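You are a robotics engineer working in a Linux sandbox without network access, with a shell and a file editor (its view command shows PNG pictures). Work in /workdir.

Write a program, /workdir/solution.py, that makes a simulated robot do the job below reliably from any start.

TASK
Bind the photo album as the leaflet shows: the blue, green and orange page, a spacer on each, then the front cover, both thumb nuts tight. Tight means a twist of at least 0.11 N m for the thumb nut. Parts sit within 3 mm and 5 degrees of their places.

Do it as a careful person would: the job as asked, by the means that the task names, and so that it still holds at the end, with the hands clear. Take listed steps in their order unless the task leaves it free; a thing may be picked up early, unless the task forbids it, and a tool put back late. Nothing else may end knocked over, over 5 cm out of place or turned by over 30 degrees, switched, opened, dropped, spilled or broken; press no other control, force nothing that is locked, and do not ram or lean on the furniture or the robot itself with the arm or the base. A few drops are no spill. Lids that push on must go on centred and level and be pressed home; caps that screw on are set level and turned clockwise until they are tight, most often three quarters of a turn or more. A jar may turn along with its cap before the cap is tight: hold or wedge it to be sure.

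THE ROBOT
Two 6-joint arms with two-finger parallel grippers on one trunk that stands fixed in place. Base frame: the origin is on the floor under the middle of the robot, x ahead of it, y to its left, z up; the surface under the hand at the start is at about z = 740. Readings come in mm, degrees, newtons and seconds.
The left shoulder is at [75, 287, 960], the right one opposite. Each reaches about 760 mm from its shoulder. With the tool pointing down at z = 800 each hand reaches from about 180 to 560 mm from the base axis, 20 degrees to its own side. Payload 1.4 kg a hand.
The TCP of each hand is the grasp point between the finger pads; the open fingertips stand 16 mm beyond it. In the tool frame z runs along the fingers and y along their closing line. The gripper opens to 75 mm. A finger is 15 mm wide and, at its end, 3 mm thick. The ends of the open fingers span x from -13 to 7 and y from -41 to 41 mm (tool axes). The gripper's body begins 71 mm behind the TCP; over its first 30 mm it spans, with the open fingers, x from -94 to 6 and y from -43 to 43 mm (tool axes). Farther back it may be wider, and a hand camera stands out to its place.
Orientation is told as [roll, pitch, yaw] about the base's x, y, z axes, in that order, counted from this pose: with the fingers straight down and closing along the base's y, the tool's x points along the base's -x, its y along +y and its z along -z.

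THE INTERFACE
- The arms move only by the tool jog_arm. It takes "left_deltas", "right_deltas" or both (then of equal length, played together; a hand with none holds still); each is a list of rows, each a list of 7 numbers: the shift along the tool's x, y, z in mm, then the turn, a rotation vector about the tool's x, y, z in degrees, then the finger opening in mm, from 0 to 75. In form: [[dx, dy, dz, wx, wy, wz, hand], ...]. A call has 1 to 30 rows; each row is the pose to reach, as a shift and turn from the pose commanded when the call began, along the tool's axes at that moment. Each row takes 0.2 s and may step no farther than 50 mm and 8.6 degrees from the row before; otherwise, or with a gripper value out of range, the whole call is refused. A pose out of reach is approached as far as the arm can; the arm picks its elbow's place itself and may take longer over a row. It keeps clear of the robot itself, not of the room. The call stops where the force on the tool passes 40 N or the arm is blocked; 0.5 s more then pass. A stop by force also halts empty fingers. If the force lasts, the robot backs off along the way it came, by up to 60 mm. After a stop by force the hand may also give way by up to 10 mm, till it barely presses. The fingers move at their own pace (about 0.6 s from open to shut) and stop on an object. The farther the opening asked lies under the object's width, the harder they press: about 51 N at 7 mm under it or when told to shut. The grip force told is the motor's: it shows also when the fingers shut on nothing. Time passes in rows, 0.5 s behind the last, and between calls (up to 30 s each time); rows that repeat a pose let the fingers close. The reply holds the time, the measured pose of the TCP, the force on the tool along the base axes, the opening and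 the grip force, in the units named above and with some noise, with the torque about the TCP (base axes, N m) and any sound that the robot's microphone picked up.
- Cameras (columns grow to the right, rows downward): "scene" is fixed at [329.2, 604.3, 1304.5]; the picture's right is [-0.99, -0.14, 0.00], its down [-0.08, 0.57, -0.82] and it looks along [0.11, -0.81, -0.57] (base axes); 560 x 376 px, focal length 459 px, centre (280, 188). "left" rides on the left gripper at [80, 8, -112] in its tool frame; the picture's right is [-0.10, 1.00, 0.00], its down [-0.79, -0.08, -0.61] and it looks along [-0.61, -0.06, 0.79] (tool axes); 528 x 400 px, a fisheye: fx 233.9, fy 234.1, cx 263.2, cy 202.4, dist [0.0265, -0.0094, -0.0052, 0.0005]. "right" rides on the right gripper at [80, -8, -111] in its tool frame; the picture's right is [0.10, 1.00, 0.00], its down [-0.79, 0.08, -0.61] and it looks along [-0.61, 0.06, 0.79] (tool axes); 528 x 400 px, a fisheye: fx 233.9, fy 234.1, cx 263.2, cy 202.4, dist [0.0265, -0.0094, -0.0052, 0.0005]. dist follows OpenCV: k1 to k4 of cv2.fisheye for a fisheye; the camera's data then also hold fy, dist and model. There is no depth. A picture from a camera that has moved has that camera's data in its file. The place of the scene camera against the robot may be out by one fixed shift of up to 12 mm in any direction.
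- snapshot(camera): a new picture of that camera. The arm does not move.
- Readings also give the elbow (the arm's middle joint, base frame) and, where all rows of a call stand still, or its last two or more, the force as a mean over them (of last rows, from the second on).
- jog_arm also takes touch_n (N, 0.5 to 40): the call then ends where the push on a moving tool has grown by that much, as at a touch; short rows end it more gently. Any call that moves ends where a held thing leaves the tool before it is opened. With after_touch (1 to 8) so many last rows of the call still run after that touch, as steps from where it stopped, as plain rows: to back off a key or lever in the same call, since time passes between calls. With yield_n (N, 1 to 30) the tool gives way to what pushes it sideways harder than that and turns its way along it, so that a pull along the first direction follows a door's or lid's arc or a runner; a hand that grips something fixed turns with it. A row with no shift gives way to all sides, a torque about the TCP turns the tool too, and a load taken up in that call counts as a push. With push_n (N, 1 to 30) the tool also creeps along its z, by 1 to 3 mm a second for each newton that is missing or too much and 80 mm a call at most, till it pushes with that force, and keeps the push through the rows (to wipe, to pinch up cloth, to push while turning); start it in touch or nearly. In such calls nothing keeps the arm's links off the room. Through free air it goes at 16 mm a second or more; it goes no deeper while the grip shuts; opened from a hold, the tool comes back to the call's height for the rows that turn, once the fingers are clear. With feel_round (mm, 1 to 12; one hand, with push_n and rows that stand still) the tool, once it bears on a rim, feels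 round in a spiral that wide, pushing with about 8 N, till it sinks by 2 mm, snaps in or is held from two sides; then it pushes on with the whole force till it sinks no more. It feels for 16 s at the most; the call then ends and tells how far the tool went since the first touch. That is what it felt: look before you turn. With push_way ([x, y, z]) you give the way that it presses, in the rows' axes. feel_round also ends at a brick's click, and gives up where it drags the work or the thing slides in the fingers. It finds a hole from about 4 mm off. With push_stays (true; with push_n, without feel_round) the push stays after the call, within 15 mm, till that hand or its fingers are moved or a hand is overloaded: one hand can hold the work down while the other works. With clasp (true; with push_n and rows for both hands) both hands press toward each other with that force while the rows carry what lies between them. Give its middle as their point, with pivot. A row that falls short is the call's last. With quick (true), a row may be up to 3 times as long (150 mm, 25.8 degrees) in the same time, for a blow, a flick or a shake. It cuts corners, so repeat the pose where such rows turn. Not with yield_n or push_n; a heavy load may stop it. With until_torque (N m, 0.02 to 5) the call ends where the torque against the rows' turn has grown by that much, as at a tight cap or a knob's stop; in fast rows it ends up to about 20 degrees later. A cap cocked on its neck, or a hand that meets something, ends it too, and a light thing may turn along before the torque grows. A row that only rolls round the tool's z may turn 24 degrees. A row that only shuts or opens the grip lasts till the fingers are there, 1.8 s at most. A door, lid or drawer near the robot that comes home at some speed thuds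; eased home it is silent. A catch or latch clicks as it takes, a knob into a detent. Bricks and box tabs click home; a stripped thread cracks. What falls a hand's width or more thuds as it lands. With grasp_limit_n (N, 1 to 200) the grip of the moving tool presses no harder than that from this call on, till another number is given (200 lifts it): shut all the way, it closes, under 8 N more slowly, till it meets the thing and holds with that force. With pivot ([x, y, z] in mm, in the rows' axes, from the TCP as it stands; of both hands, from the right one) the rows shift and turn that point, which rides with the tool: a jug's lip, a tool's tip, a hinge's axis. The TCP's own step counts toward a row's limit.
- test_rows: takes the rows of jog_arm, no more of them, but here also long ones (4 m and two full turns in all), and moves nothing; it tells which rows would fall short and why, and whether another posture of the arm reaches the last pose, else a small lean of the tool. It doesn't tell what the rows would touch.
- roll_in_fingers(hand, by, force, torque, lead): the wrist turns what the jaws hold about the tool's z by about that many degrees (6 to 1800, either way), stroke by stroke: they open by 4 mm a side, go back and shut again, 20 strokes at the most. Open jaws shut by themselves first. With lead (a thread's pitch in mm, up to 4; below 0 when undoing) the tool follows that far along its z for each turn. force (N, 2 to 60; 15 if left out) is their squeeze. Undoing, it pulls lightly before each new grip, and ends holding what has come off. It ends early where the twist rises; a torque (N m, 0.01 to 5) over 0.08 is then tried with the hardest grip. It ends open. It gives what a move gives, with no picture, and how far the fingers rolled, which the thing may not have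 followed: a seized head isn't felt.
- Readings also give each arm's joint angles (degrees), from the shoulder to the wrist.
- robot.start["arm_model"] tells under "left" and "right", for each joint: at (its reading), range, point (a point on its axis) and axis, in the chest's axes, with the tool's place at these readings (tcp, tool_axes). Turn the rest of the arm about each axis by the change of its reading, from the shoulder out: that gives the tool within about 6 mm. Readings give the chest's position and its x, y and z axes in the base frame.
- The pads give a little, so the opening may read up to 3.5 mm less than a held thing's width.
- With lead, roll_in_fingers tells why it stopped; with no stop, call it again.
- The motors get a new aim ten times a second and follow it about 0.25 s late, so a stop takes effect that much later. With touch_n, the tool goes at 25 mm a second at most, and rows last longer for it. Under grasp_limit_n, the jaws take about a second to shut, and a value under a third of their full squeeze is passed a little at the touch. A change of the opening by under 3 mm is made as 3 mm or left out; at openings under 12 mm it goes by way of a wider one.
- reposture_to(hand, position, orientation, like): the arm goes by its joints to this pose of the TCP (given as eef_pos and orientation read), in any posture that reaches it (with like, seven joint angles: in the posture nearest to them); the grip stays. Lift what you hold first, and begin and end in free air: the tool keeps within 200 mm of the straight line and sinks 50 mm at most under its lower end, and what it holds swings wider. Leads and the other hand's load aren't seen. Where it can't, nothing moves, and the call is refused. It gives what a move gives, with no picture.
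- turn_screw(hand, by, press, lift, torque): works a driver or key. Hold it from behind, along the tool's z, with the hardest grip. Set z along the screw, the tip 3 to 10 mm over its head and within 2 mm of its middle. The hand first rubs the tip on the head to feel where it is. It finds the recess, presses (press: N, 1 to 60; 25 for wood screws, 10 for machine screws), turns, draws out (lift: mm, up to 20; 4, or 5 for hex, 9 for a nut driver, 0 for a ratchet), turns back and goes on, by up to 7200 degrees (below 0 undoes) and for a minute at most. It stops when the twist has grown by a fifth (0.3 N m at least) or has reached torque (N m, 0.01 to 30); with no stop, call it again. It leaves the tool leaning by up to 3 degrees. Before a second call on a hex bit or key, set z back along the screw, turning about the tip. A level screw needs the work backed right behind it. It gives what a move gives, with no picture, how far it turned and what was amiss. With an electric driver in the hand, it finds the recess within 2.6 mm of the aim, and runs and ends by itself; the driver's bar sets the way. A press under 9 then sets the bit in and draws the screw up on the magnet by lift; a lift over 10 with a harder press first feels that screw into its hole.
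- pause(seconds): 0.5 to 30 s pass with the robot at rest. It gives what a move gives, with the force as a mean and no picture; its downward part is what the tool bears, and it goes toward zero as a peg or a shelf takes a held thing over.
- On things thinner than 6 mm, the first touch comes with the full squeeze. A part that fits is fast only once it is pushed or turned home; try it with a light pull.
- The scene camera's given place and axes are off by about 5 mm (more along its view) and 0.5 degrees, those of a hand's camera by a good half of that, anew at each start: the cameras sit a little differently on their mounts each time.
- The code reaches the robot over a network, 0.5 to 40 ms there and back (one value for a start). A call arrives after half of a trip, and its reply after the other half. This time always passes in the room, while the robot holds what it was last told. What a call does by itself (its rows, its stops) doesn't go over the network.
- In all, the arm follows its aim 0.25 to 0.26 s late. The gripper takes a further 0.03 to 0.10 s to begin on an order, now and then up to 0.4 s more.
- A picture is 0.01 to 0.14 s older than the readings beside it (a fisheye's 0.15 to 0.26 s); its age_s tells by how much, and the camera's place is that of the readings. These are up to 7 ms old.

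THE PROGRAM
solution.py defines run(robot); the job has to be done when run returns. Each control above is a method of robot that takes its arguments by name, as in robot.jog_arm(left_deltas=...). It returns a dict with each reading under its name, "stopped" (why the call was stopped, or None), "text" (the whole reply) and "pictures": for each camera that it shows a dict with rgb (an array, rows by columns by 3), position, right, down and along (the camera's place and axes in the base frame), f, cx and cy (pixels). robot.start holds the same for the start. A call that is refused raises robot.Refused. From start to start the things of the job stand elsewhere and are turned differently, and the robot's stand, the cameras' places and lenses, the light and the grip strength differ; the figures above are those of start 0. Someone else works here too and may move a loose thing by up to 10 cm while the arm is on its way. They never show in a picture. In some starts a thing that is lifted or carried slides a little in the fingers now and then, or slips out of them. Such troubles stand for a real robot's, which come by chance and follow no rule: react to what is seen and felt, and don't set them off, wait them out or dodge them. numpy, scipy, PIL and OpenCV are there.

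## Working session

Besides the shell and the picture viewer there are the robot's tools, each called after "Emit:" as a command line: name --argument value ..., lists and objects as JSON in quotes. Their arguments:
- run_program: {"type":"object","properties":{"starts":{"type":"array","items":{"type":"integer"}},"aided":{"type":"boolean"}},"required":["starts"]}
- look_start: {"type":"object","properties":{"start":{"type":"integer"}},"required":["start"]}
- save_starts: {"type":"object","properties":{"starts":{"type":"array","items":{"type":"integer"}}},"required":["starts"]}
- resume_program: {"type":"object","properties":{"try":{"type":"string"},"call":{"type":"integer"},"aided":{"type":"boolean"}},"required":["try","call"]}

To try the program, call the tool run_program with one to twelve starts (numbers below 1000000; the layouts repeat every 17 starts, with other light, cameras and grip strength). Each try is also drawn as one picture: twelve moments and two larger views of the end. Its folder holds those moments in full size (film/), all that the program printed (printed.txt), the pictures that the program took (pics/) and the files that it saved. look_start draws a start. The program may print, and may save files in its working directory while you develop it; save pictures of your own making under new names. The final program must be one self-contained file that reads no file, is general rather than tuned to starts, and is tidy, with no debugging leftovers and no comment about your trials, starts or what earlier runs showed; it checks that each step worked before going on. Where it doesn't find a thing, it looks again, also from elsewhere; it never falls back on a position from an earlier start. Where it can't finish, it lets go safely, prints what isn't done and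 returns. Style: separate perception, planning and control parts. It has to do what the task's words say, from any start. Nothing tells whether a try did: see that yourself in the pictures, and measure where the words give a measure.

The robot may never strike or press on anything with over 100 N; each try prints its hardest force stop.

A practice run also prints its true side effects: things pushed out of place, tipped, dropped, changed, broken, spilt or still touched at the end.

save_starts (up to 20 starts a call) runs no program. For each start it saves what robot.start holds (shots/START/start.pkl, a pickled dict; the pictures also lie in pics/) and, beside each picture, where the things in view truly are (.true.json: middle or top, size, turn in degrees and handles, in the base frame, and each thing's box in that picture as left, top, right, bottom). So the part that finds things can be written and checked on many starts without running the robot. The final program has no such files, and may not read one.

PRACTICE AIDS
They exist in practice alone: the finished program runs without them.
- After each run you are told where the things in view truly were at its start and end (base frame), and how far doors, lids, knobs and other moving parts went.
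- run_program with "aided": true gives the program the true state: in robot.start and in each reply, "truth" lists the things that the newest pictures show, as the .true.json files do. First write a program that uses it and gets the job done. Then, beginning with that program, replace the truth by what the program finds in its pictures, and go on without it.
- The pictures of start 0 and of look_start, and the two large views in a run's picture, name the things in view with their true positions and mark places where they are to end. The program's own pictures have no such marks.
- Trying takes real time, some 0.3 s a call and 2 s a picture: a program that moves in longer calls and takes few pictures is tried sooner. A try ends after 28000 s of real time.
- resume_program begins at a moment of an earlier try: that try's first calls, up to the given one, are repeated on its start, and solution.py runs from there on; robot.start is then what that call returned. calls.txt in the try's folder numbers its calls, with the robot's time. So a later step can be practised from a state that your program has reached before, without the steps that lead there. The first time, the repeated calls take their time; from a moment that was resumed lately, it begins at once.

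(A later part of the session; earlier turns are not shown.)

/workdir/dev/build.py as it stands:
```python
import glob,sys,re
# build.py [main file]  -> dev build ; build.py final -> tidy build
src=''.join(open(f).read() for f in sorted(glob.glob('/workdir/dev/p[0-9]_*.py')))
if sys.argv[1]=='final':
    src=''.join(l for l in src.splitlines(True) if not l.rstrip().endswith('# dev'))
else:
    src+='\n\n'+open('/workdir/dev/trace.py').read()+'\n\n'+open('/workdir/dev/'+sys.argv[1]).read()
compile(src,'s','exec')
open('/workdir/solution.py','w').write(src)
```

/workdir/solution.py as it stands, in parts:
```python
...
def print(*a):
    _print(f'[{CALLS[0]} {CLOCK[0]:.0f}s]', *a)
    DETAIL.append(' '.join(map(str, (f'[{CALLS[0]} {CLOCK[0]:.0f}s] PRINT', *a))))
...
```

```bash
cd /workdir/dev && cat p3_vision.py
```

```text
# ======================================================================
# Perception: pictures, drawing the model, and fitting it to edges
# ======================================================================

class Picture:
    """A camera picture with its lens; `hidden` marks the pixels that tell nothing of the room."""

    def __init__(self, data):
        self.rgb = np.asarray(data['rgb'], np.float32)
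        self.focal = np.array([data['f'], data.get('fy', data['f'])])
        self.centre = np.array([data['cx'], data['cy']])
        self.fisheye = data.get('model') == 'fisheye'
        self.dist = np.array(data.get('dist', np.zeros(4)))
        axes = np.c_[data['right'], data['down'], data['along']]
        self.told_pose = pose_of(Rotation.from_matrix(axes).as_matrix(), data['position'])
        self.height, self.width = self.rgb.shape[:2]
        self.hidden = np.zeros((self.height, self.width), np.uint8)
        if self.fisheye:
            rows, columns = np.mgrid[:self.height, :self.width]
            self.hidden[np.hypot(columns - self.centre[0], rows - self.centre[1]) > 1.09 * self.focal[0]] = 1

    def project(self, points):
        """Pixels of points given in the camera's frame."""
        radius = np.hypot(points[..., 0], points[..., 1]) + 1e-9
        angle = np.arctan2(radius, points[..., 2])
        if self.fisheye:
            square = np.minimum(angle, 1.4) ** 2
            spread = angle * (1 + square * np.polyval(self.dist[::-1], square))
        else:
            spread = np.tan(np.minimum(angle, 1.4))
        return points[..., :2] * (spread / radius)[..., None] * self.focal + self.centre

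    def shows(self, pixels):
        column, row = np.round(pixels[..., 0]).astype(int), np.round(pixels[..., 1]).astype(int)
        inside = (column > 0) & (row > 0) & (column < self.width - 1) & (row < self.height - 1)
        return inside & (self.hidden[row.clip(0, self.height - 1), column.clip(0, self.width - 1)] == 0)


def sample(image, pixels):
    pixels = pixels.astype(np.float32)
    return cv2.remap(image, pixels[..., 0], pixels[..., 1], cv2.INTER_LINEAR, borderMode=cv2.BORDER_REPLICATE)


def distance_to(area):
    return cv2.distanceTransform(np.uint8(~area), cv2.DIST_L2, 3)


def without_glare(rgb, where):
    """Gives brass that mirrors a lamp, and so looks white, its colour back."""
    glare = where * np.clip((rgb.min(2) - 130) / 70, 0, 1)
    return np.float32(rgb * (1 - glare[..., None] * (0, 0.15, 0.6)))


def hues(rgb):
    """Red against blue and green against both, which a shadow does not change much."""
    red, green, blue = np.moveaxis(cv2.GaussianBlur(rgb, (0, 0), 0.8), 2, 0)
    return np.dstack([red - blue, 1.3 * green - 0.65 * (red + blue)]) / (red + green + blue + 30)[..., None]


def brightness(rgb):
    return np.log(cv2.GaussianBlur(rgb.sum(2), (0, 0), 0.8) + 30)


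def cosine(seen, drawn, noise):
    return np.mean(seen * drawn) / np.sqrt((np.mean(seen ** 2) + noise ** 2) * (np.mean(drawn ** 2) + noise ** 2))


def strangeness(picture, drawing):
    """Per pixel, how far (0 to 1) a picture is from a drawing, with much room for shadows and sheen."""
    seen, drawn = (np.dstack([hues(rgb), brightness(rgb)]) for rgb in (picture.rgb, drawing.rgb))
    seen -= np.median((seen - drawn)[(picture.hidden == 0) & drawing.area_of('board')], axis=0)
    distances = []
    for shift in product((-2, 0, 2), repeat=2):
        wanted = np.roll(drawn, shift, (0, 1))
        odd = seen - wanted
        in_hue = np.linalg.norm(odd[..., :2], axis=2) / (0.05 + 0.25 * np.linalg.norm(wanted[..., :2], axis=2))
        distances.append(np.hypot(in_hue, odd[..., 2] / np.where(odd[..., 2] > 0, 0.55, 1.1)))
    return 1 - np.exp(-0.5 * np.min(distances, axis=0) ** 2)


class Drawing:
    """What the camera should see of the parts at the given poses."""
    SCALE = 3

    def __init__(self, picture, camera, poses, ground=TABLE):
        self.first_paint, self.heights, colours, faces = {}, [TABLE_Z], [ground], []
        for name, pose in poses.items():
            shape = SHAPES[kind_of(name)]
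            self.first_paint[name] = len(colours)
            pixels = picture.project(apply(inverse(camera) @ pose, np.vstack(shape.faces)))
            pixels = np.round(((pixels + 0.5) * self.SCALE - 0.5) * 16).astype(np.int32)
            outlines = np.split(pixels, np.cumsum([len(f) for f in shape.faces])[:-1])
            faces += [(pose[2, 3] + face[0, 2], len(colours) + paint, outline)
                      for face, paint, outline in zip(shape.faces, shape.paint_of, outlines)]
            colours += shape.colours
            self.heights += [pose[2, 3] + height for height in shape.heights]
        self.ids = np.zeros((picture.height * self.SCALE, picture.width * self.SCALE), np.uint16)
        for _, paint, outline in sorted(faces, key=lambda face: face[:2]):
            cv2.fillPoly(self.ids, [outline], paint, shift=4)
        self.rgb = cv2.resize(np.array(colours, np.uint8).take(self.ids, 0), (picture.width, picture.height),
                              interpolation=cv2.INTER_AREA).astype(np.float32)

    def area_of(self, name):
        ids = self.ids[1::self.SCALE, 1::self.SCALE]
        return (ids >= self.first_paint[name]) & (ids < self.first_paint[name] + len(SHAPES[kind_of(name)].colours))

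    def id_at(self, pixels):
        column, row = np.round((pixels + 0.5) * self.SCALE - 0.5).astype(int).T
        return self.ids[row.clip(0, self.ids.shape[0] - 1), column.clip(0, self.ids.shape[1] - 1)]

    def height_at(self, pixels):
        return np.take(self.heights, self.id_at(pixels))


class Edges:
    """The visible edge samples of the model, each with its likeness to the picture along its normal."""
    FAINTEST = 2.0

    def __init__(self, picture, camera, poses, tracked, reach, blur):
        self.drawing = drawing = Drawing(picture, camera, poses)
        self.rgb = picture.rgb
        for name in tracked:
            if kind_of(name) == 'nut':
                self.rgb = without_glare(self.rgb, distance_to(drawing.area_of(name)) < reach)
        step = 0.5 if blur < 0.5 else blur * 0.6
        half = 7 if blur < 0.5 else 5
        found = [self.visible(picture, camera, poses[name], name, drawing, half * step, blur) for name in tracked]
        self.names = list(tracked)
        self.owner = np.concatenate([np.full(len(f[0]), k) for k, f in enumerate(found)]).astype(int)
        samples, self.pixels, self.normals, self.share = (np.concatenate(column) for column in zip(*found))
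        self.points, self.shiny = samples['point'], samples['shiny']
        count = int(np.ceil(reach / step))
        self.shifts = np.arange(-count, count + 1) * step
        self.likeness = self.belief = np.zeros((len(self.owner), len(self.shifts)))
        self.contrast = np.zeros(len(self.owner))
        if len(self.owner):
            drawn = cv2.GaussianBlur(drawing.rgb, (0, 0), np.hypot(blur, 1.0))
            seen = cv2.GaussianBlur(self.rgb, (0, 0), blur) if blur >= 0.5 else self.rgb
            self.compare(picture, drawn, seen, step, half, count)

    @staticmethod
    def visible(picture, camera, pose, name, drawing, margin, blur):
        """A part's samples that are in plain view, with their pixels, their normals and the share that each
        counts for. A plain side blurs the edge above it, so a sharp look goes by the foot of that side."""
        samples, to_camera = SHAPES[kind_of(name)].samples, inverse(camera) @ pose
        pixels = picture.project(apply(to_camera, samples['point']))
        tangents = picture.project(apply(to_camera, samples['point'] + 0.1 * samples['tangent'])) - pixels
        normals = tangents[:, ::-1] * (1, -1) / (np.linalg.norm(tangents, axis=1, keepdims=True) + 1e-9)
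        paint = samples['paint'] + drawing.first_paint[name]
        outward = np.subtract(*(drawing.id_at(pixels + way * normals) == paint for way in (-0.5, 0.5)), dtype=int)
        keep = (outward != 0) & picture.shows(pixels + margin * normals) & picture.shows(pixels - margin * normals)
        if blur > 1.2:
            keep &= ~samples['fine']
        elif blur < 0.9:
            feet = picture.project(apply(to_camera, samples['point'] - np.outer(samples['wall'], (0, 0, 1))))
            breadth = ((feet - pixels) * normals).sum(1) * outward
            keep &= np.where(samples['wall'] < 0, breadth < -2.0, breadth < 0.7)
        else:
            keep &= samples['wall'] >= 0
        share = np.minimum(1, np.linalg.norm(tangents, axis=1) / 0.1 * samples['length'] / 8)
        return samples[keep], pixels[keep], normals[keep], share[keep]

    def of(self, *names):
        return np.isin(self.owner, [k for k, name in enumerate(self.names) if name in names])

    def profiles(self, image, offsets):
        line = self.pixels[:, None] + offsets[None, :, None] * self.normals[:, None]
        sideways = (self.normals[:, ::-1] * (1, -1))[:, None]
        return sum(sample(image, line + k * sideways) for k in (-0.8, 0, 0.8)) / 3

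    def compare(self, picture, drawn, seen, step, half, count):
        """Likeness goes by the profile's form alone; belief by its colours, with much room for shadows."""
        window = np.cos(np.arange(-half, half + 1) / (half + 1) * np.pi / 2).astype(np.float32)
        window /= window.sum()
        expected = self.profiles(drawn, np.arange(-half, half + 1) * step).transpose(0, 2, 1)
        level = expected @ window
        root = np.sqrt(window)
        left, size, form = np.linalg.svd((expected - level[..., None]) * root, full_matrices=False)
        self.contrast = size[:, 0] / np.sqrt(3)
        strip = self.profiles(seen, np.arange(-half - count, half + count + 1) * step)
        strip = np.lib.stride_tricks.sliding_window_view(strip, 2 * half + 1, axis=1)
        mean = strip @ window
        variance = np.maximum((strip ** 2) @ window - mean ** 2, 0).mean(2)
        amount = np.einsum('nscw,nw->nsc', strip, form[:, 0] * root)
        floor = 2.0 + (np.where(self.shiny, 0.04, 0.15) * self.contrast)[:, None] ** 2
        self.likeness = np.sqrt((amount ** 2).mean(2) / (variance + floor))
        self.likeness *= picture.shows(self.pixels[:, None] + self.shifts[None, :, None] * self.normals[:, None])
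        self.likeness[self.contrast < self.FAINTEST] = 0
        wanted = (left[:, :, 0] * size[:, :1] / (level + 15))[:, None]
        odd = amount / (mean + 15) - wanted
        strength = np.abs(wanted).max(2)
        self.belief = np.exp(-0.5 * (odd.mean(2) / np.minimum(0.3, 0.015 + 2.0 * strength)) ** 2
                             - 0.5 * (odd.std(2) / (0.025 + 0.6 * wanted.std(2))) ** 2)
        self.belief[self.shiny] = np.minimum(1, amount[self.shiny].std(2) / (mean[self.shiny].mean(2) + 15) / 0.04)

    def peaks(self):
        """Per sample, the shifts at which the likeness peaks and their worth (zero elsewhere)."""
        before, here, after = self.likeness[:, :-2], self.likeness[:, 1:-1], self.likeness[:, 2:]
        is_peak = (here > before) & (here >= after) & (here > 0.55) & (before != 0) & (after != 0)
        is_peak &= self.belief[:, 1:-1] > 0.08
        bend = np.where(is_peak, before - 2 * here + after, -1)
        shift = self.shifts[1:-1] + 0.5 * (before - after) / bend * (self.shifts[1] - self.shifts[0])
        return np.where(is_peak, shift, 0), np.where(is_peak, here, 0) ** 4 * self.belief[:, 1:-1]


class Fit:
    """Moves the camera and the parts until their drawn edges lie on those of the picture.

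    `spread` gives, for 'camera' and for each part that may move, the six standard deviations
    (mm, degrees) of its starting pose. A `held` part rides along with the camera."""
    FINE = ((4, 0.6), (2.5, 0))
    MEDIUM = ((10, 1.5), (5, 0.8), (2.5, 0), (2.5, 0))
    COARSE = ((26, 3.0), (12, 1.8), (6, 1.0), (3, 0), (2.5, 0))
    WIDE = ((40, 4.0),) + COARSE
    EDGE_NOISE = 1.0

    def __init__(self, picture, camera, poses, spread, levels, tracked=None, held=None):
        self.picture, self.spread, self.held = picture, spread, held
        self.poses = dict(poses, camera=camera)
        self.start = dict(self.poses)
        tracked = list(poses) if tracked is None else tracked
        for reach, blur in levels:
            parts = {name: self.poses[name] for name in poses}
            self.edges = Edges(picture, self.poses['camera'], parts, tracked, reach, blur)
            self.settle(reach, max(0.6, 0.7 * blur))
        self.camera = self.poses.pop('camera')

    def offsets(self, world):
        pixels = self.picture.project(apply(inverse(self.poses['camera']), world))
        return ((pixels - self.edges.pixels) * self.edges.normals).sum(1)

    def linearise(self):
        """How far each edge sample has moved along its normal, and how that changes with each free pose."""
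        world = np.zeros_like(self.edges.points)
        for name in self.edges.names:
            world[self.edges.of(name)] = apply(self.poses[name], self.edges.points[self.edges.of(name)])
        now = self.offsets(world)
        gradient = np.stack([(self.offsets(world + 0.01 * axis) - now) / 0.01 for axis in np.eye(3)], 1)
        blocks = []
        for name in self.spread:
            sense = -1.0 * ~self.edges.of(self.held) if name == 'camera' else self.edges.of(name)
            lever = np.radians(np.cross(world - self.poses[name][:3, 3], gradient))
            blocks.append(np.c_[gradient, lever] * sense[:, None])
        return now, np.hstack(blocks)

    def settle(self, reach, tolerance):
        shift, worth = self.edges.peaks()
        rows = np.arange(len(shift))
        prior = np.concatenate([np.maximum(spread, 1e-4) for spread in self.spread.values()]) ** -2.0
        for width in np.r_[np.geomspace(max(reach * 0.6, tolerance), tolerance, 6), tolerance]:
            now, jacobian = self.linearise()
            weights = worth / (1 + ((shift - now[:, None]) / width) ** 2) ** 2
            best = weights.argmax(1)
            self.worth = worth[rows, best]
            self.miss = np.where(self.worth > 0, shift[rows, best] - now, 99.0)
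            weight = weights[rows, best] * self.edges.share / max(self.EDGE_NOISE, width) ** 2
            away = np.concatenate([difference(self.poses[name], self.start[name]) for name in self.spread])
            self.information = jacobian.T @ (jacobian * weight[:, None]) + np.diag(prior)
            steps = np.linalg.solve(self.information, jacobian.T @ (weight * self.miss) - prior * away)
            before = self.poses['camera']
            for name, step in zip(self.spread, steps.reshape(-1, 6)):
                self.poses[name] = nudged(self.poses[name], step)
            if self.held:
                ride = self.poses['camera'] @ inverse(before)
                self.poses[self.held], self.start[self.held] = ride @ self.poses[self.held], ride @ self.start[self.held]

    def support(self, *names):
        """How many clear edge samples of these parts are in view, and how well (0 to 1) the picture bears them out."""
        own = self.edges.of(*names) & (self.edges.contrast >= 8.0)
        agreement = np.sqrt(self.worth[own]) * np.exp(-0.5 * (self.miss[own] / 0.9) ** 2)
        return int(own.sum()), agreement @ self.edges.share[own] / max(1, self.edges.share[own].sum())

    def resemblance(self, name, drawing=None):
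        """How well (-1 to 1) the hues of the picture agree with those drawn on a part, and in their pattern round it."""
        area, shown = self.edges.drawing.area_of(name), self.picture.hidden == 0
        if not (area & shown).any():
            return 0.0, 0.0
        seen, drawn = hues(self.edges.rgb), hues((drawing or self.edges.drawing).rgb)
        around = shown & (distance_to(area) < 2 + 0.2 * np.sqrt(area.sum()))
        on_part = cosine(seen[area & shown].mean(0), drawn[area & shown].mean(0), 0.03)
        pattern = cosine(seen[around] - seen[around].mean(0), drawn[around] - drawn[around].mean(0), 0.01)
        return on_part, pattern

    def doubt(self, name):
        """The standard deviations that remain of a free pose."""
        return np.sqrt(np.diag(np.linalg.inv(self.information))).reshape(-1, 6)[list(self.spread).index(name)]


class Plan:
    """A view straight down on a level plane, for seeking parts whose place is not known."""

    def __init__(self, middle, half_size, step):
        self.step, self.z = step, middle[2]
        self.height, self.width = 2 * np.ceil(np.divide(half_size, step)).astype(int) + 1
        self.corner = np.asarray(middle[:2]) + step * np.array([self.height // 2, self.width // 2])

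    def project(self, points):
        return (self.corner - points[..., :2])[..., ::-1] / self.step

    def place(self, row, column):
        x, y = self.corner[0] - row * self.step, self.corner[1] - column * self.step
        return np.stack([x, y, np.full(np.shape(x), self.z)], -1)

    def pixels_in(self, picture, camera):
        return picture.project(apply(inverse(camera), self.place(*np.mgrid[:self.height, :self.width])))

    @staticmethod
    def features(rgb):
        level = brightness(rgb)
        return np.dstack([hues(rgb), 0.15 * (level - cv2.GaussianBlur(level, (0, 0), 4))])

    def candidates(self, picture, camera, template_poses, yaws, radius, ground):
        """The few best (score, x, y, yaw) for a group of parts that is given about the origin."""
        pixels = self.pixels_in(picture, camera)
        known = picture.shows(pixels).astype(np.float32)
        seen = self.features(sample(picture.rgb, pixels)) * known[..., None]
        patch = Plan((0, 0, self.z), radius, self.step)
        scores = []
        for yaw in yaws:
            drawing = Drawing(patch, np.eye(4), {name: flat_pose(0, 0, 0, yaw) @ pose
                                                 for name, pose in template_poses.items()}, ground)
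            mask = cv2.dilate(np.float32(sum(drawing.area_of(name) for name in template_poses)), np.ones((7, 7)))
            scores.append(correlation(seen, known, self.features(drawing.rgb), mask))
        scores, best = np.array(scores), []
        for _ in range(4):
            k, row, column = np.unravel_index(scores.argmax(), scores.shape)
            best.append((scores.max(), *self.place(row, column)[:2], yaws[k]))
            alike = np.abs(wrap(np.asarray(yaws) - yaws[k])) < 25
            scores[alike, max(0, row - 5):row + 6, max(0, column - 5):column + 6] = -1
        return best


def correlation(image, known, template, mask):
    """The normalised correlation of a masked template with the known pixels of an image, at each pixel."""
    def sums(values, kernel):
        return cv2.filter2D(values, -1, kernel, borderType=cv2.BORDER_CONSTANT)

    area = np.maximum(sums(known, mask), 1)
    overlap = image_spread = template_spread = 0
    for seen, wanted in zip(cv2.split(image), cv2.split(template)):
        seen_sum, wanted_sum = sums(seen, mask), sums(known, wanted * mask)
        overlap = overlap + sums(seen, wanted * mask) - seen_sum * wanted_sum / area
        image_spread = image_spread + sums(seen ** 2, mask) - seen_sum ** 2 / area
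        template_spread = template_spread + sums(known, wanted ** 2 * mask) - wanted_sum ** 2 / area
    template_spread = np.abs(template_spread) + 1e-4 * mask.sum()
    return overlap * np.sqrt(area / mask.sum() / template_spread / (np.abs(image_spread) + 0.2 * template_spread))


class Gripper:
    """The gripper as its own camera sees it: what it hides, and where the camera sits on it."""
    # Outline of one finger (tool frame, y counted from the pad): the pad's far edge, then the back.
    PAD_EDGE = np.array([(4.6, 0.15, 15.4), (-3.9, 0.15, 15.5), (-9.9, 0.3, 10.1), (-18.9, 0.6, 1.0),
                         (-34.0, 1.2, -19.0), (-44.3, 1.6, -32.0)])
    BACK_EDGE = np.array([(6.8, 2.6, 15.5), (6.9, 4.5, 5.0), (7.0, 7.5, -12.0), (7.05, 15.4, -31.0),
                          (7.1, 22.4, -48.0)])
    ROOT = np.array([(7.1, 26, -58), (7.1, 26, -66), (-60, 26, -75), (-90, 0, -75)])

    def __init__(self, mount):
        self.told_mount = self.mount = mount

    def mask(self, picture, opening, margin=3):
        to_camera = inverse(self.mount)
        hidden = np.zeros_like(picture.hidden)
        finger = np.vstack([self.PAD_EDGE[::-1], self.BACK_EDGE, self.ROOT]) + (0, opening / 2, 0)
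        body = np.array([(7, y, -59) for y in np.linspace(-64, 64, 9)] + [(7, 64, -200), (7, -64, -200)])
        for outline in (finger, finger * (1, -1, 1), body):
            cv2.fillPoly(hidden, [np.round(picture.project(apply(to_camera, outline))).astype(np.int32)], 1)
        picture.hidden |= cv2.dilate(hidden, cv2.getStructuringElement(cv2.MORPH_ELLIPSE, (2 * margin + 1,) * 2))

    def outline(self, opening):
        points, tangents = [], []
        for line, sense in ((self.PAD_EDGE, 1), (self.BACK_EDGE, -1)):
            for side in (1, -1):
                corners = (line + (0, opening / 2, 0)) * (1, side, 1)
                for a, b in zip(corners, corners[1:]):
                    count = int(np.linalg.norm(b - a) / 2.5)
                    points.append(a + np.outer((np.arange(count) + 0.5) / count, b - a))
                    tangents.append(np.tile((b - a) * sense * side, (count, 1)))
        return np.vstack(points), np.vstack(tangents)

    def calibrate(self, views):
        """Fits the camera's mount to the dark fingers in (picture, opening) views; gives the share that fits."""
        prior = np.array([3, 3, 3, 0.25, 0.25, 0.25]) ** -2.0
        for reach in (12, 8, 5, 3, 2, 2):
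            found = [self.rim(picture, opening, reach) for picture, opening in views]
            for _ in range(3):
                def misses(mount):
                    return np.concatenate([((picture.project(apply(inverse(mount), points)) - pixels) * normals).sum(1)
                                           for picture, points, pixels, normals, _ in found])
                miss = misses(self.mount)
                jacobian = np.stack([(misses(nudged(self.mount, 0.01 * e)) - miss) / 0.01 for e in np.eye(6)], 1)
                weight = np.concatenate([f[4] for f in found]) / (1 + (3 * miss / reach) ** 2) ** 2 * 2
                step = np.linalg.solve(jacobian.T @ (jacobian * weight[:, None]) + np.diag(prior),
                                       -jacobian.T @ (weight * miss) - prior * difference(self.mount, self.told_mount))
                self.mount = nudged(self.mount, step)
        return np.mean((np.abs(miss) < 0.7) & (weight > 0))

    def rim(self, picture, opening, reach):
        points, tangents = self.outline(opening)
        to_camera = inverse(self.mount)
        pixels = picture.project(apply(to_camera, points))
        along = picture.project(apply(to_camera, points + 0.01 * tangents)) - pixels
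        normals = along[:, ::-1] * (-1, 1) / np.linalg.norm(along, axis=1, keepdims=True)
        offsets = np.arange(-reach - 1, reach + 1.01, 0.25)
        profile = sample(cv2.GaussianBlur(picture.rgb.max(2), (0, 0), 0.7),
                         pixels[:, None] + offsets[None, :, None] * normals[:, None])
        rise = (profile[:, 8:] - profile[:, :-8]) * (profile[:, :-8] < 110)
        best = rise.argmax(1)
        height = rise[np.arange(len(best)), best]
        weight = ((height > 20) & (best > 0) & (best < rise.shape[1] - 1)) * np.minimum(1, height / 60) ** 2
        return picture, points, pixels + offsets[4:-4][best][:, None] * normals, normals, weight
```

```bash
cd /workdir/dev && cat p4_kin.py p5_plan.py p6_arm.py
```

```text
# ======================================================================
# Planning: the arm's kinematics
# ======================================================================

class Chain:
    """The six moving joints of an arm. For its clearance the hand counts as a few balls (tool frame)."""
    HAND, BALL_RADIUS = ((80, 0, -112), (-75, 0, -90), (0, 41, -90), (0, -41, -90), (0, 22, 0), (0, -22, 0)), 19.0
    TRUNK_EDGE, SHOULDER_RADIUS = (170.0, 850.0), 62.0

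    def __init__(self, model, chest):
        self.used = [k for k, axis in enumerate(model['axis']) if np.any(axis)]
        self.zero = np.array(model['at'])[self.used]
        self.low, self.high = np.array(model['range'])[self.used].T
        self.points = apply(chest, np.array(model['point'])[self.used])
        axes = np.array(model['axis'])[self.used] @ chest[:3, :3].T
        self.axes = axes / np.linalg.norm(axes, axis=1, keepdims=True)
        self.tool = chest @ pose_of(Rotation.from_matrix(np.array(model['tool_axes']).T).as_matrix(), model['tcp'])

    def unfold(self, joints):
        """The tool's pose and its Jacobian (mm and degrees per degree)."""
        turns = Rotation.from_rotvec(self.axes * (joints - self.zero)[:, None], degrees=True).as_matrix()
        carried, points, axes = np.eye(4), [], []
        for point, axis, rotation in zip(self.points, self.axes, turns):
            points.append(apply(carried, point))
            axes.append(carried[:3, :3] @ axis)
            carried = carried @ pose_of(rotation, point - rotation @ point)
        tool = carried @ self.tool
        return tool, np.vstack([np.radians(np.cross(axes, tool[:3, 3] - points)).T, np.transpose(axes)])

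    def forward(self, joints):
        return self.unfold(joints)[0]

    def clearance(self, joints):
        """How far the hand keeps from the robot's trunk and from the arm's own shoulder."""
        balls = apply(self.forward(joints), self.HAND)
        to_trunk = np.linalg.norm(np.maximum(balls[:, ::2] - self.TRUNK_EDGE, 0), axis=1)
        to_shoulder = np.linalg.norm((balls - self.points[0])[:, :2], axis=1) - self.SHOULDER_RADIUS
        return min(*to_trunk, *to_shoulder) - self.BALL_RADIUS

    def solve(self, target, joints):
        """The joint angles for a pose, sought from `joints` on; None where it is out of reach."""
        weight = np.array([1, 1, 1, 3, 3, 3.0])
        for _ in range(40):
            tool, jacobian = self.unfold(joints)
            error = difference(target, tool) * weight
            if np.abs(error).max() < 0.005:
                return joints
            jacobian = jacobian * weight[:, None]
            step = np.linalg.solve(jacobian.T @ jacobian + 1e-3 * np.eye(6), jacobian.T @ error)
            joints = joints + step * min(1.0, 20 / np.abs(step).max())
        return None


class Bias:
    """What lies between the joints' readings and the tool's true pose, learnt from the hand's camera:
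    an offset of each joint, a shift of the whole arm, and the rest that the last picture left."""
    PRIOR = np.array([2, 2, 2, 2, 2, 4, 14, 14, 3.0]) ** -2.0
    NOISE = np.array([1.5, 1.5, 1.5, 0.3, 0.3, 0.3])

    def __init__(self, chain):
        self.chain, self.views = chain, []
        self.offsets, self.shift, self.rest = np.zeros(6), np.zeros(3), np.zeros(6)

    def true_pose(self, joints):
        return nudged(shifted(self.chain.forward(joints + self.offsets), *self.shift), self.rest)

    def joints_for(self, pose, near):
        joints = self.chain.solve(shifted(nudged(pose, -self.rest), *-self.shift), near + self.offsets)
        return None if joints is None else joints - self.offsets

    def knows(self, joints):
        """Whether the last picture was taken near this posture."""
        return bool(self.views) and np.abs(self.views[-1][0] - joints).max() < 12

    def learn(self, joints, camera, mount):
        self.views = [view for view in self.views if np.abs(view[0] - joints).max() > 6] + [(joints, camera)]
        for _ in range(2):
            information, pull = np.diag(self.PRIOR), -self.PRIOR * np.r_[self.offsets, self.shift]
            for angles, seen in self.views:
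                tool, jacobian = self.chain.unfold(angles + self.offsets)
                jacobian = np.c_[jacobian, np.eye(6, 3)] / self.NOISE[:, None]
                information += jacobian.T @ jacobian
                pull += jacobian.T @ (difference(seen @ inverse(mount), shifted(tool, *self.shift)) / self.NOISE)
            step = np.linalg.solve(information, pull)
            self.offsets, self.shift = self.offsets + step[:6], self.shift + step[6:]
        self.rest = np.zeros(6)
        self.rest = difference(camera @ inverse(mount), self.true_pose(joints))

    def strain(self, pose):
        """How awkward a pose is for the arm; infinite where it is out of reach or nearly so."""
        joints = self.joints_for(pose, self.chain.zero)
        if joints is None:
            return np.inf
        margin = np.minimum(joints - self.chain.low, self.chain.high - joints).min()
        elbow, clearance = joints[2], self.chain.clearance(joints)
        if margin < 7 or elbow < 36 or clearance < 8:
            return np.inf
        return np.sum(np.maximum(0, ((75 - elbow) / 20, (25 - margin) / 12, (25 - clearance) / 10)) ** 2)


# ======================================================================
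# Planning: grasps, carries, places to put things down, and views
# ======================================================================

FINGERTIP = 15.6
TRAVEL_Z = MAT_Z + POST_TOP + 47
FINGER_ROOM, LEAST_ROOM = 18.0, 8.0
LEANS, TURNING_LEANS = (0, 7, 14, 21, 28, 35, -10), (0, 7, 14)

# For each kind: the handle's middle on the face that it stands on, its width, the yaws at which the
# fingers can close on it, and the turns about the upright that make no difference to the part.
Handle = namedtuple('Handle', 'foot width yaws turns')
HANDLES = {
    'blue': Handle((-12, -4, 3), 26.0, range(0, 360, 15), (0,)),
    'green': Handle((-12, -4, 3), 24.5, range(0, 360, 90), (0,)),
    'orange': Handle((-12, -4, 3), 26.0, range(30, 360, 60), (0,)),
    'front': Handle((13, -8, 4), 38.0, (0, 180), (0,)),
    'spacer': Handle((0, 0, 0), 18.0, (0, 180), (0, 180)),
    'nut': Handle((0, 0, 1.5), 20.0, range(0, 360, 30), range(0, 360, 30)),
}

# An arm takes a part with a grasp and brings it to `end`, which is on the posts or on the way there.
Carry = namedtuple('Carry', 'cost arm grasp end')


def grasp_pose(kind, yaw, lean):
    """The tool's pose in a part's frame, with the fingertips just clear of the face under the handle."""
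    rotation = tool_rotation(0, -lean, yaw)
    contact = np.array([1.3 + 0.1 * lean, 0, FINGERTIP])
    lowest = min((rotation @ ((x, 0, FINGERTIP) - contact))[2] for x in (-3.9, 6.8))
    return pose_of(rotation, np.add(HANDLES[kind].foot, (0, 0, 1.0 - lowest)) - rotation @ contact)


def raised(tool):
    return shifted(tool, z=max(0.0, TRAVEL_Z - tool[2, 3]))


@cache
def hand_underside(width, room):
    """Points under the camera and the fingers, which widen upward, as they open by `room` round a handle."""
    x, y = np.mgrid[-46:10:2, -room / 2:24:2].reshape(2, -1)
    z = np.minimum(np.interp(x + 1.5, *Gripper.PAD_EDGE[::-1, ::2].T), np.interp(y - 1.5, *Gripper.BACK_EDGE[:, 1:].T))
    finger = np.c_[x, y + (width + room) / 2, z]
    camera = [(x, y, -85) for x in range(60, 106, 3) for y in range(-36, 37, 3)]
    return np.vstack([finger, finger * (1, -1, 1), camera])


def hindered(relief, kind, tool, room):
    """Whether something stands where the fingers or the camera are to be."""
    points = apply(tool, hand_underside(HANDLES[kind].width, room))
    return np.any(relief.under(points) > points[:, 2] + 1.0)


def free_racks(relief, kind):
    """Poses at which a page or a cover can lie on a rack."""
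    poses = [relief.board @ flat_pose(x, y, RACK_HEIGHT, yaw) for x, y in RACKS for yaw in range(0, 360, 30)]
    return [pose for pose in poses if kind not in ('nut', 'spacer')
            and relief.under(apply(pose, footprint(kind))).max() < pose[2, 3] + 0.5]


def free_mat(relief, kind):
    """Poses at which a part can lie on the bare mat, with room round it."""
    inner, outer = footprint(kind), footprint(kind, 16 if kind in ('nut', 'spacer') else 5)
    poses = [relief.board @ flat_pose(x, y, 0, yaw) for x in range(-115, 116, 15) for y in range(-280, 281, 15)
             for yaw in ((0,) if kind == 'nut' else (0, 90))]
    return [pose for pose in poses if relief.under(apply(pose, outer)).max() < MAT_Z + 0.5
            and relief.under(apply(pose, inner)).min() > MAT_Z - 0.5]


def grasp_costs(arms, kind, pose, relief=None):
    """{(arm, yaw, lean): cost} of the grasps with which a part can be reached at this pose, and lifted."""
    costs = {}
    for yaw in HANDLES[kind].yaws:
        for lean in LEANS:
            tool = pose @ grasp_pose(kind, yaw, lean)
            quarters = abs(heading_of(tool)) / 90
            extra = max(quarters, quarters ** 2) + (tilt_of(tool) / 20) ** 2
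            if relief and hindered(relief, kind, tool, FINGER_ROOM):
                extra += 20 if hindered(relief, kind, tool, LEAST_ROOM) else 4
            for arm in arms:
                strain = arm.bias.strain(tool)
                if strain < np.inf:
                    strain += arm.bias.strain(raised(tool))
                if strain < np.inf:
                    costs[arm, yaw, lean] = strain / 2 + extra
    return costs


def step_aside(scene, kind, tool):
    """The shift from a pose over the posts to one at which the held part does not hide their tips from the camera."""
    if kind == 'nut':
        return turn([0, 0, heading_of(tool)]) @ (17, 0, 0)
    return scene.poses['back'][:3, :3] @ (0, -30, 0)


def threading_costs(arms, scene, name):
    """The costs of the grasps with which a part can be put on the posts, and a nut be given a quarter turn."""
    kind, goal, costs = kind_of(name), scene.goal(name), {}
    reachable = grasp_costs(arms, kind, goal)
    for (arm, yaw, lean), cost in reachable.items():
        tool = goal @ grasp_pose(kind, yaw, lean)
        can_turn = lean in TURNING_LEANS and all((arm, (yaw - by) % 360, lean) in reachable for by in (30, 60, 90))
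        if (kind != 'nut' or can_turn) and arm.bias.strain(raised(shifted(tool, *step_aside(scene, kind, tool)))) < np.inf:
            costs[arm, yaw, lean] = cost + (max(0, lean - 14) / 5) ** 2
    return costs


def best_carry(kind, at_start, at_end, end):
    best = Carry(np.inf, None, None, None)
    for (arm, yaw, lean), cost in at_start.items():
        for twist in HANDLES[kind].turns:
            total = cost + at_end.get((arm, (yaw + twist) % 360, lean), np.inf)
            if total < best.cost:
                best = Carry(total, arm, grasp_pose(kind, yaw, lean), end @ flat_pose(0, 0, 0, twist))
    return best


def plan_carry(arms, scene, name, failed):
    """The next carry that brings a part towards its goal, and whether it ends there. Where no grasp of
    either hand suits both ends, the part is put down on the way, to be taken anew. Grasps like those of
    the `failed` carries count as worse."""
    kind, start, goal = kind_of(name), scene.poses[name], scene.goal(name)
    relief = Relief(scene.without(name))
    at_start = grasp_costs(arms, kind, start, None if scene.on_posts(name) else relief)
    for (arm, yaw, lean), carry in product(at_start, failed):
        unlike = np.linalg.norm(difference(grasp_pose(kind, yaw, lean), carry.grasp)[3:])
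        at_start[arm, yaw, lean] += 2.0 * (arm is carry.arm) * np.exp(-unlike / 20)
    at_goal = threading_costs(arms, scene, name)
    best, direct = best_carry(kind, at_start, at_goal, goal), True
    detour = 4.0
    if best.cost > detour + min(at_start.values(), default=0) + min(at_goal.values(), default=0):
        on_mat = sorted(free_mat(relief, kind),
                        key=lambda pose: max(np.linalg.norm((pose[:3, 3] - arm.chain.points[0])[:2]) for arm in arms))
        for place in free_racks(relief, kind) + on_mat[:24:3]:
            at_place = grasp_costs(arms, kind, place)
            first, second = best_carry(kind, at_start, at_place, place), best_carry(kind, at_place, at_goal, goal)
            if first.cost + second.cost + detour < best.cost:
                best, direct = first._replace(cost=first.cost + second.cost + detour), False
    if best.arm is None:
        raise Trouble(f'no hand can bring {name} to its place')
    return best, direct


def nearest_rest(arm, scene):
    """The nearest free place at which an arm can put down what it holds."""
    here, kind = scene.poses[scene.held], kind_of(scene.held)
    relief = Relief(scene.without(scene.held))
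    places = [place @ flat_pose(0, 0, 0, twist) for place in free_racks(relief, kind) + free_mat(relief, kind)
              for twist in HANDLES[kind].turns]
    for place in sorted(places, key=lambda place: np.linalg.norm(difference(place, here))):
        tool = place @ inverse(scene.in_hand)
        if arm.bias.strain(tool) + arm.bias.strain(raised(tool)) < 8:
            return place
    raise Trouble(f'there is no place to put down {scene.held}')


class Turning:
    """How a hand turns a nut: strokes from the `first` heading to the `last`, with the fingertips clear of the cover."""

    def __init__(self, arm, seat, lean, first=0.0, last=0.0):
        self.arm, self.seat, self.lean, self.first, self.last = arm, seat, lean, first, last

    def tool(self, heading):
        return flat_pose(*self.seat[:2, 3], self.seat[2, 3] + 2.0, heading) @ grasp_pose('nut', 0, self.lean)

    def arc(self, start, end, pace):
        return [self.tool(heading) for heading in np.linspace(start, end, int(abs(end - start) / pace) + 2)[1:]]


def plan_turning(arms, seat):
    headings, options = np.arange(-165, 166, 15), []
    for arm in arms:
        for lean in TURNING_LEANS:
            tools = [Turning(arm, seat, lean).tool(heading) for heading in headings]
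            strains = np.array([arm.bias.strain(tool) + arm.bias.strain(raised(tool)) for tool in tools]) / 2
            options += [(strains[k:k + count].max() + (lean / 7) ** 2 - count,
                         Turning(arm, seat, lean, headings[k + count - 1], headings[k]))
                        for count in range(7, 14) for k in range(len(headings) - count + 1)]
    cost, turning = min(options, key=lambda option: option[0])
    if cost == np.inf:
        raise Trouble('no hand can turn the nut')
    return turning


def plan_view(arms, point, height):
    """An arm and a tool pose `height` above the mat, from which the camera looks past the fingertips at a point."""
    options = []
    for arm in arms:
        for yaw in range(-60, 61, 20):
            for lean in (0, 12, 24, -12, -24):
                rotation = tool_rotation(0, -lean, yaw)
                sight = rotation @ -arm.gripper.mount[:3, 3]
                tool = pose_of(rotation, (point[0], point[1], MAT_Z) + sight * height / sight[2])
                options.append((arm.bias.strain(tool) + abs(yaw) / 60 + (lean / 14) ** 2, arm, tool))
    cost, arm, tool = min(options, key=lambda option: option[0])
    if cost == np.inf:
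        raise Trouble(f'no camera can be aimed at {np.round(point[:2])}')
    return arm, tool


def search_points(scene, name, attempt):
    """Where to look for a part, with the fingertips a little beyond it: round where it was last seen,
    beginning elsewhere at each attempt, and then all over the board."""
    near = scene.poses[name][:3, 3] + np.roll([(60, 0, 0), (40, 90, 0), (40, -90, 0), (-20, 0, 0)], -attempt, axis=0)
    return [*near, *apply(scene.poses['board'], [(x, y, 0) for y in (0, -260, 260) for x in (-40, 120)])]


# ======================================================================
# Control: one arm
# ======================================================================

class Arm:
    """Moves an arm to true poses. Its joints stick, so exact poses are come at with a run-up from one side."""
    LAG = np.array([0.11, 0.45, 0.3, 0.35, 0.32, 0.19])
    RUN_UP = np.array([0.8, 1.6, 1.6, 1.6, 1.2, 1.0])
    TOUCH = 4.5  # N

    def __init__(self, robot, side):
        self.robot, self.side = robot, side
        chest = pose_of(np.array(robot.start['chest axes']).T, robot.start['chest position'])
        self.chain = Chain(robot.start['arm_model'][side], chest)
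        self.bias = Bias(self.chain)
        self.note(robot.start)
        self.aim, self.grip, self.sense, self.sag = self.joints, 75.0, np.ones(6), np.zeros(6)
        self.parked = False
        camera = Picture(robot.start['pictures'][side]).told_pose
        self.gripper = Gripper(inverse(self.chain.forward(self.joints)) @ camera)

    def note(self, reply):
        told = pose_of(tool_rotation(*reply[f'{self.side}_orientation']), reply[f'{self.side}_eef_pos'])
        rounded = np.array(reply[f'{self.side}_joint angles'])[self.chain.used]
        exact = self.chain.solve(told, rounded)
        self.joints = rounded if exact is None else exact
        self.opening = reply[f'{self.side}_opening']
        self.force = np.array(reply[f'{self.side}_wrist_force'])
        self.twist = reply[f'{self.side}_ft_torque'][2]

    @property
    def pose(self):
        return self.bias.true_pose(self.joints)

    @property
    def camera(self):
        return self.pose @ self.gripper.mount

    def picture(self):
        picture = Picture(self.robot.snapshot(camera=self.side)['pictures'][self.side])
        trace('snapshot', self, None)  # dev
        self.gripper.mask(picture, self.opening)
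        return picture

    def joints_for(self, pose):
        """The joint angles to command for a pose, with allowance for how the arm has lately sagged."""
        joints = self.bias.joints_for(pose, self.chain.zero)
        if joints is None or np.any(joints < self.chain.low) or np.any(joints > self.chain.high):
            raise Trouble(f'the {self.side} arm does not reach {np.round(pose[:3, 3])}')
        return joints - self.sag

    def send(self, aims, expected=None, **options):
        """Plays one row for each set of joint angles. Gives True if the `expected` stop came."""
        self.parked = False
        for first in range(0, len(aims), 30):
            command = inverse(self.chain.forward(self.aim))
            steps = [command @ self.chain.forward(aim) for aim in aims[first:first + 30]]
            rows = [[*map(float, np.r_[step[:3, 3], rotvec_of(step)]), float(self.grip)] for step in steps]
            try:
                reply = self.robot.jog_arm(**{f'{self.side}_deltas': rows}, **options)
            except self.robot.Refused as refusal:
                raise Trouble(f'the {self.side} arm refused a move: {refusal}')
            self.note(reply)
            stop = reply['stopped'] or ('fell short of a pose' if 'out of reach' in reply['text'] else None)
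            self.aim = self.joints if stop else aims[first + len(rows) - 1]
            trace('jog', self, reply, rows=len(rows))  # dev
            if stop and expected and expected in stop:
                return True
            if stop:
                raise Trouble(f'the {self.side} arm {stop}')
        return False

    def line(self, start, end, pace):
        """Joint angles, row by row, that take the TCP straight from one posture to another at `pace` mm a row."""
        poses = [self.chain.forward(joints) for joints in np.linspace(start, end, 5)]
        way = (poses[-1] - poses[0])[:3, 3]
        angle = sum(np.linalg.norm(difference(b, a)[3:]) for a, b in zip(poses, poses[1:]))
        count = int(np.ceil(max(np.linalg.norm(way) / pace, angle / 5.5, np.abs(end - start).max() / 5, 1)))
        shares = np.arange(1, count) / count
        if pace > 10:
            shares = (shares + 0.5 - 0.5 * np.cos(np.pi * shares)) / 2
        aims = []
        for share in shares:
            between = start + share * (end - start)
            aim = self.chain.solve(pose_of(self.chain.forward(between)[:3, :3], poses[0][:3, 3] + share * way), between)
            aims.append(between if aim is None else aim)
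        return aims + [end]

    def aims_for(self, poses):
        """Joint angles to command for a row of poses, each a little beyond by what the joint will lag."""
        aims, last = [], self.aim
        for pose in poses:
            joints = self.joints_for(pose)
            aims.append(joints + self.LAG * np.tanh((joints - last) / 0.5))
            last = joints
        return aims

    def go(self, legs):
        """Goes through (joint angles, pace) legs and comes to rest."""
        aims = [self.aim]
        for aim, pace in legs:
            aims += self.line(aims[-1], aim, pace)
        self.send(aims[1:] + aims[-1:])

    def move(self, *poses, pace=28.0):
        self.go([(aim, pace) for aim in self.aims_for(poses)])

    def settle(self, pose, via=()):
        """Comes down on a pose in free air so that each joint's friction acts the same way every time."""
        joints = self.joints_for(pose)
        rise = self.joints_for(shifted(pose, z=8)) - joints
        self.sense = np.r_[1, np.sign(rise[1:4]), 1, 1]
        aim = joints - self.LAG * self.sense
        above = aim + rise + self.RUN_UP * self.sense
        self.go([(on_way, 28.0) for on_way in self.aims_for(via)] + [(above, 20.0)] * 3 + [(aim, 2.5)])
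        if self.force[2] > self.TOUCH:
            self.sag = np.zeros(6)
            raise Trouble(f'the {self.side} hand has come down on something')
        drift = self.joints - joints - self.sag
        self.sag = np.clip(self.sag + drift * (0.4 if np.abs(drift).max() < 0.6 else 0.8), -3.0, 3.0)
        say('    settled', drift, 'sag', self.sag, self.force)  # dev

    def sink(self, pose, pace=2.0):
        """Goes on downward after settle()."""
        self.go([(self.joints_for(pose) - self.LAG * self.sense, pace)])

    def set_grip(self, opening):
        self.grip = opening
        self.send([self.aim] * 2)

    def swing(self, poses, grip, **options):
        """Sets the grip, then goes quickly through poses that are a row apart."""
        self.grip = grip
        return self.send([self.aim] + self.aims_for(poses), quick=True, **options)

    def rise(self):
        here = self.pose
        if here[2, 3] < TRAVEL_Z - 3:
            self.move(shifted(here, z=min(15, TRAVEL_Z - here[2, 3])), raised(here), pace=10)

    def park(self):
        if not self.parked:
            outward = 1 if self.side == 'left' else -1
            self.move(raised(self.pose), pose_of(tool_rotation(0, 0, 20 * outward), (270, 400 * outward, 960)))
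            self.parked = True
```

```bash
cd /workdir/dev && cat o1.txt
```

```text
105/88 spacer2 HID t 0 | ([5.0, 44.0, 1.0], 0, -17) | good None | bad ('100 0.76 0.94 0.93 0.91', 45) 10s
109/62 nut1 vis t 180 | ([-4.0, 1.0, 0.0], 0, 27) | good 35 0.67 0.97 0.91 0.39 | bad ('36 0.46 0.95 0.70 0.69', 125) 5s
109/65 nut1 vis t 180 | ([-5.0, 1.0, 0.0], 0, 27) | good None | bad ('48 0.28 0.97 0.78 0.78', 349) 5s
109/68 nut1 vis t 180 | ([-3.0, 2.0, 0.0], 0, 27) | good None | bad ('38 0.52 0.92 0.88 0.29', 128) 6s
110/131 orange vis t 25 | None | good None | bad ('62 0.18 0.97 0.67 0.43', 19) 10s
2/51 nut1 HID t 180 | None | good 9 0.59 0.96 0.79 0.80 | bad ('11 0.70 0.95 0.64 1', 182) 6s
21207/187 orange vis t 33 | ([-1.0, -6.0, 6.0], 31, 1) | good None | bad ('213 0.34 0.96 0.75 0.39', 19) 13s
21216/221 spacer3 vis t 13 | None | good 104 0.17 0.94 0.60 -0.04 | bad ('51 0.54 0.89 0.71 -0.15', 200) 10s
21216/223 spacer3 vis t 13 | None | good None | bad ('106 0.47 0.88 0.64 -0.18', 215) 10s
21216/225 spacer3 vis t 13 | None | good 61 0.15 0.95 0.47 -0.09 | bad ('106 0.45 0.87 0.58 -0.18', 201) 10s
21216/228 spacer3 vis t 13 | None | good None | bad ('11 0.38 0.94 0.84 0.09', 71) 11s
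21216/230 spacer3 vis t 13 | None | good None | bad ('23 0.82 0.90 0.94 0.01', 75) 10s
21216/232 spacer3 vis t 13 | None | good None | bad ('48 0.43 0.90 0.77 -0.10', 156) 11s
21216/234 spacer3 vis t 13 | None | good None | bad ('71 0.44 0.96 0.81 -0.08', 52) 10s
130 of 144
```

```bash
cd /workdir/dev && mkdir -p old/v22 && cp p[0-9]_*.py old/v22/ && python build.py final && cd /workdir && wc -l solution.py && awk 'length>120{print FILENAME":"NR": "length}' solution.py && python - <<'E'
import ast,re,collections
src=open('/workdir/solution.py').read(); t=ast.parse(src)
words=collections.Counter(re.findall(r'[A-Za-z_]\w*',src))
defs=set()
for n in ast.walk(t):
    if isinstance(n,(ast.FunctionDef,ast.ClassDef)): defs.add(n.name)
    if isinstance(n,ast.Name) and isinstance(n.ctx,ast.Store): defs.add(n.id)
    if isinstance(n,ast.Attribute) and isinstance(n.ctx,ast.Store): defs.add(n.attr)
    if isinstance(n,ast.arg): defs.add(n.arg)
print('once',[d for d in defs if words[d]<2])
loads=collections.Counter()
for n in ast.walk(t):
    if isinstance(n,ast.Name) and isinstance(n.ctx,ast.Load): loads[n.id]+=1
    if isinstance(n,ast.Attribute) and isinstance(n.ctx,ast.Load): loads[n.attr]+=1
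print('never loaded',[d for d in defs if not loads[d]])
import builtins
imp={'namedtuple','copy','cache','product','cv2','np','linprog','Rotation'}
names={n.id for n in ast.walk(t) if isinstance(n,ast.Name) and isinstance(n.ctx,ast.Load)}
exc={n.name for n in ast.walk(t) if isinstance(n,ast.ExceptHandler)}
print('undefined',[n for n in names if n not in defs|imp|exc and not hasattr(builtins,n)])
# unused locals per function
for f in ast.walk(t):
    if isinstance(f,ast.FunctionDef):
        st={n.id for n in ast.walk(f) if isinstance(n,ast.Name) and isinstance(n.ctx,ast.Store)}|{a.arg for a in f.args.args}
        ld={n.id for n in ast.walk(f) if isinstance(n,ast.Name) and isinstance(n.ctx,ast.Load)}
        u=st-ld-{'_','self'}
        if u: print(f.name,u)
E
grep -n "# dev\|say(\|trace(\|open(" solution.py
```

```text
1818 solution.py
solution.py:570: 121
solution.py:579: 121
solution.py:832: 129
solution.py:861: 121
solution.py:867: 127
solution.py:1209: 123
solution.py:1264: 121
once ['FINE', 'doubt']
never loaded ['_', '__init__', 'FINE', 'doubt']
undefined []
```

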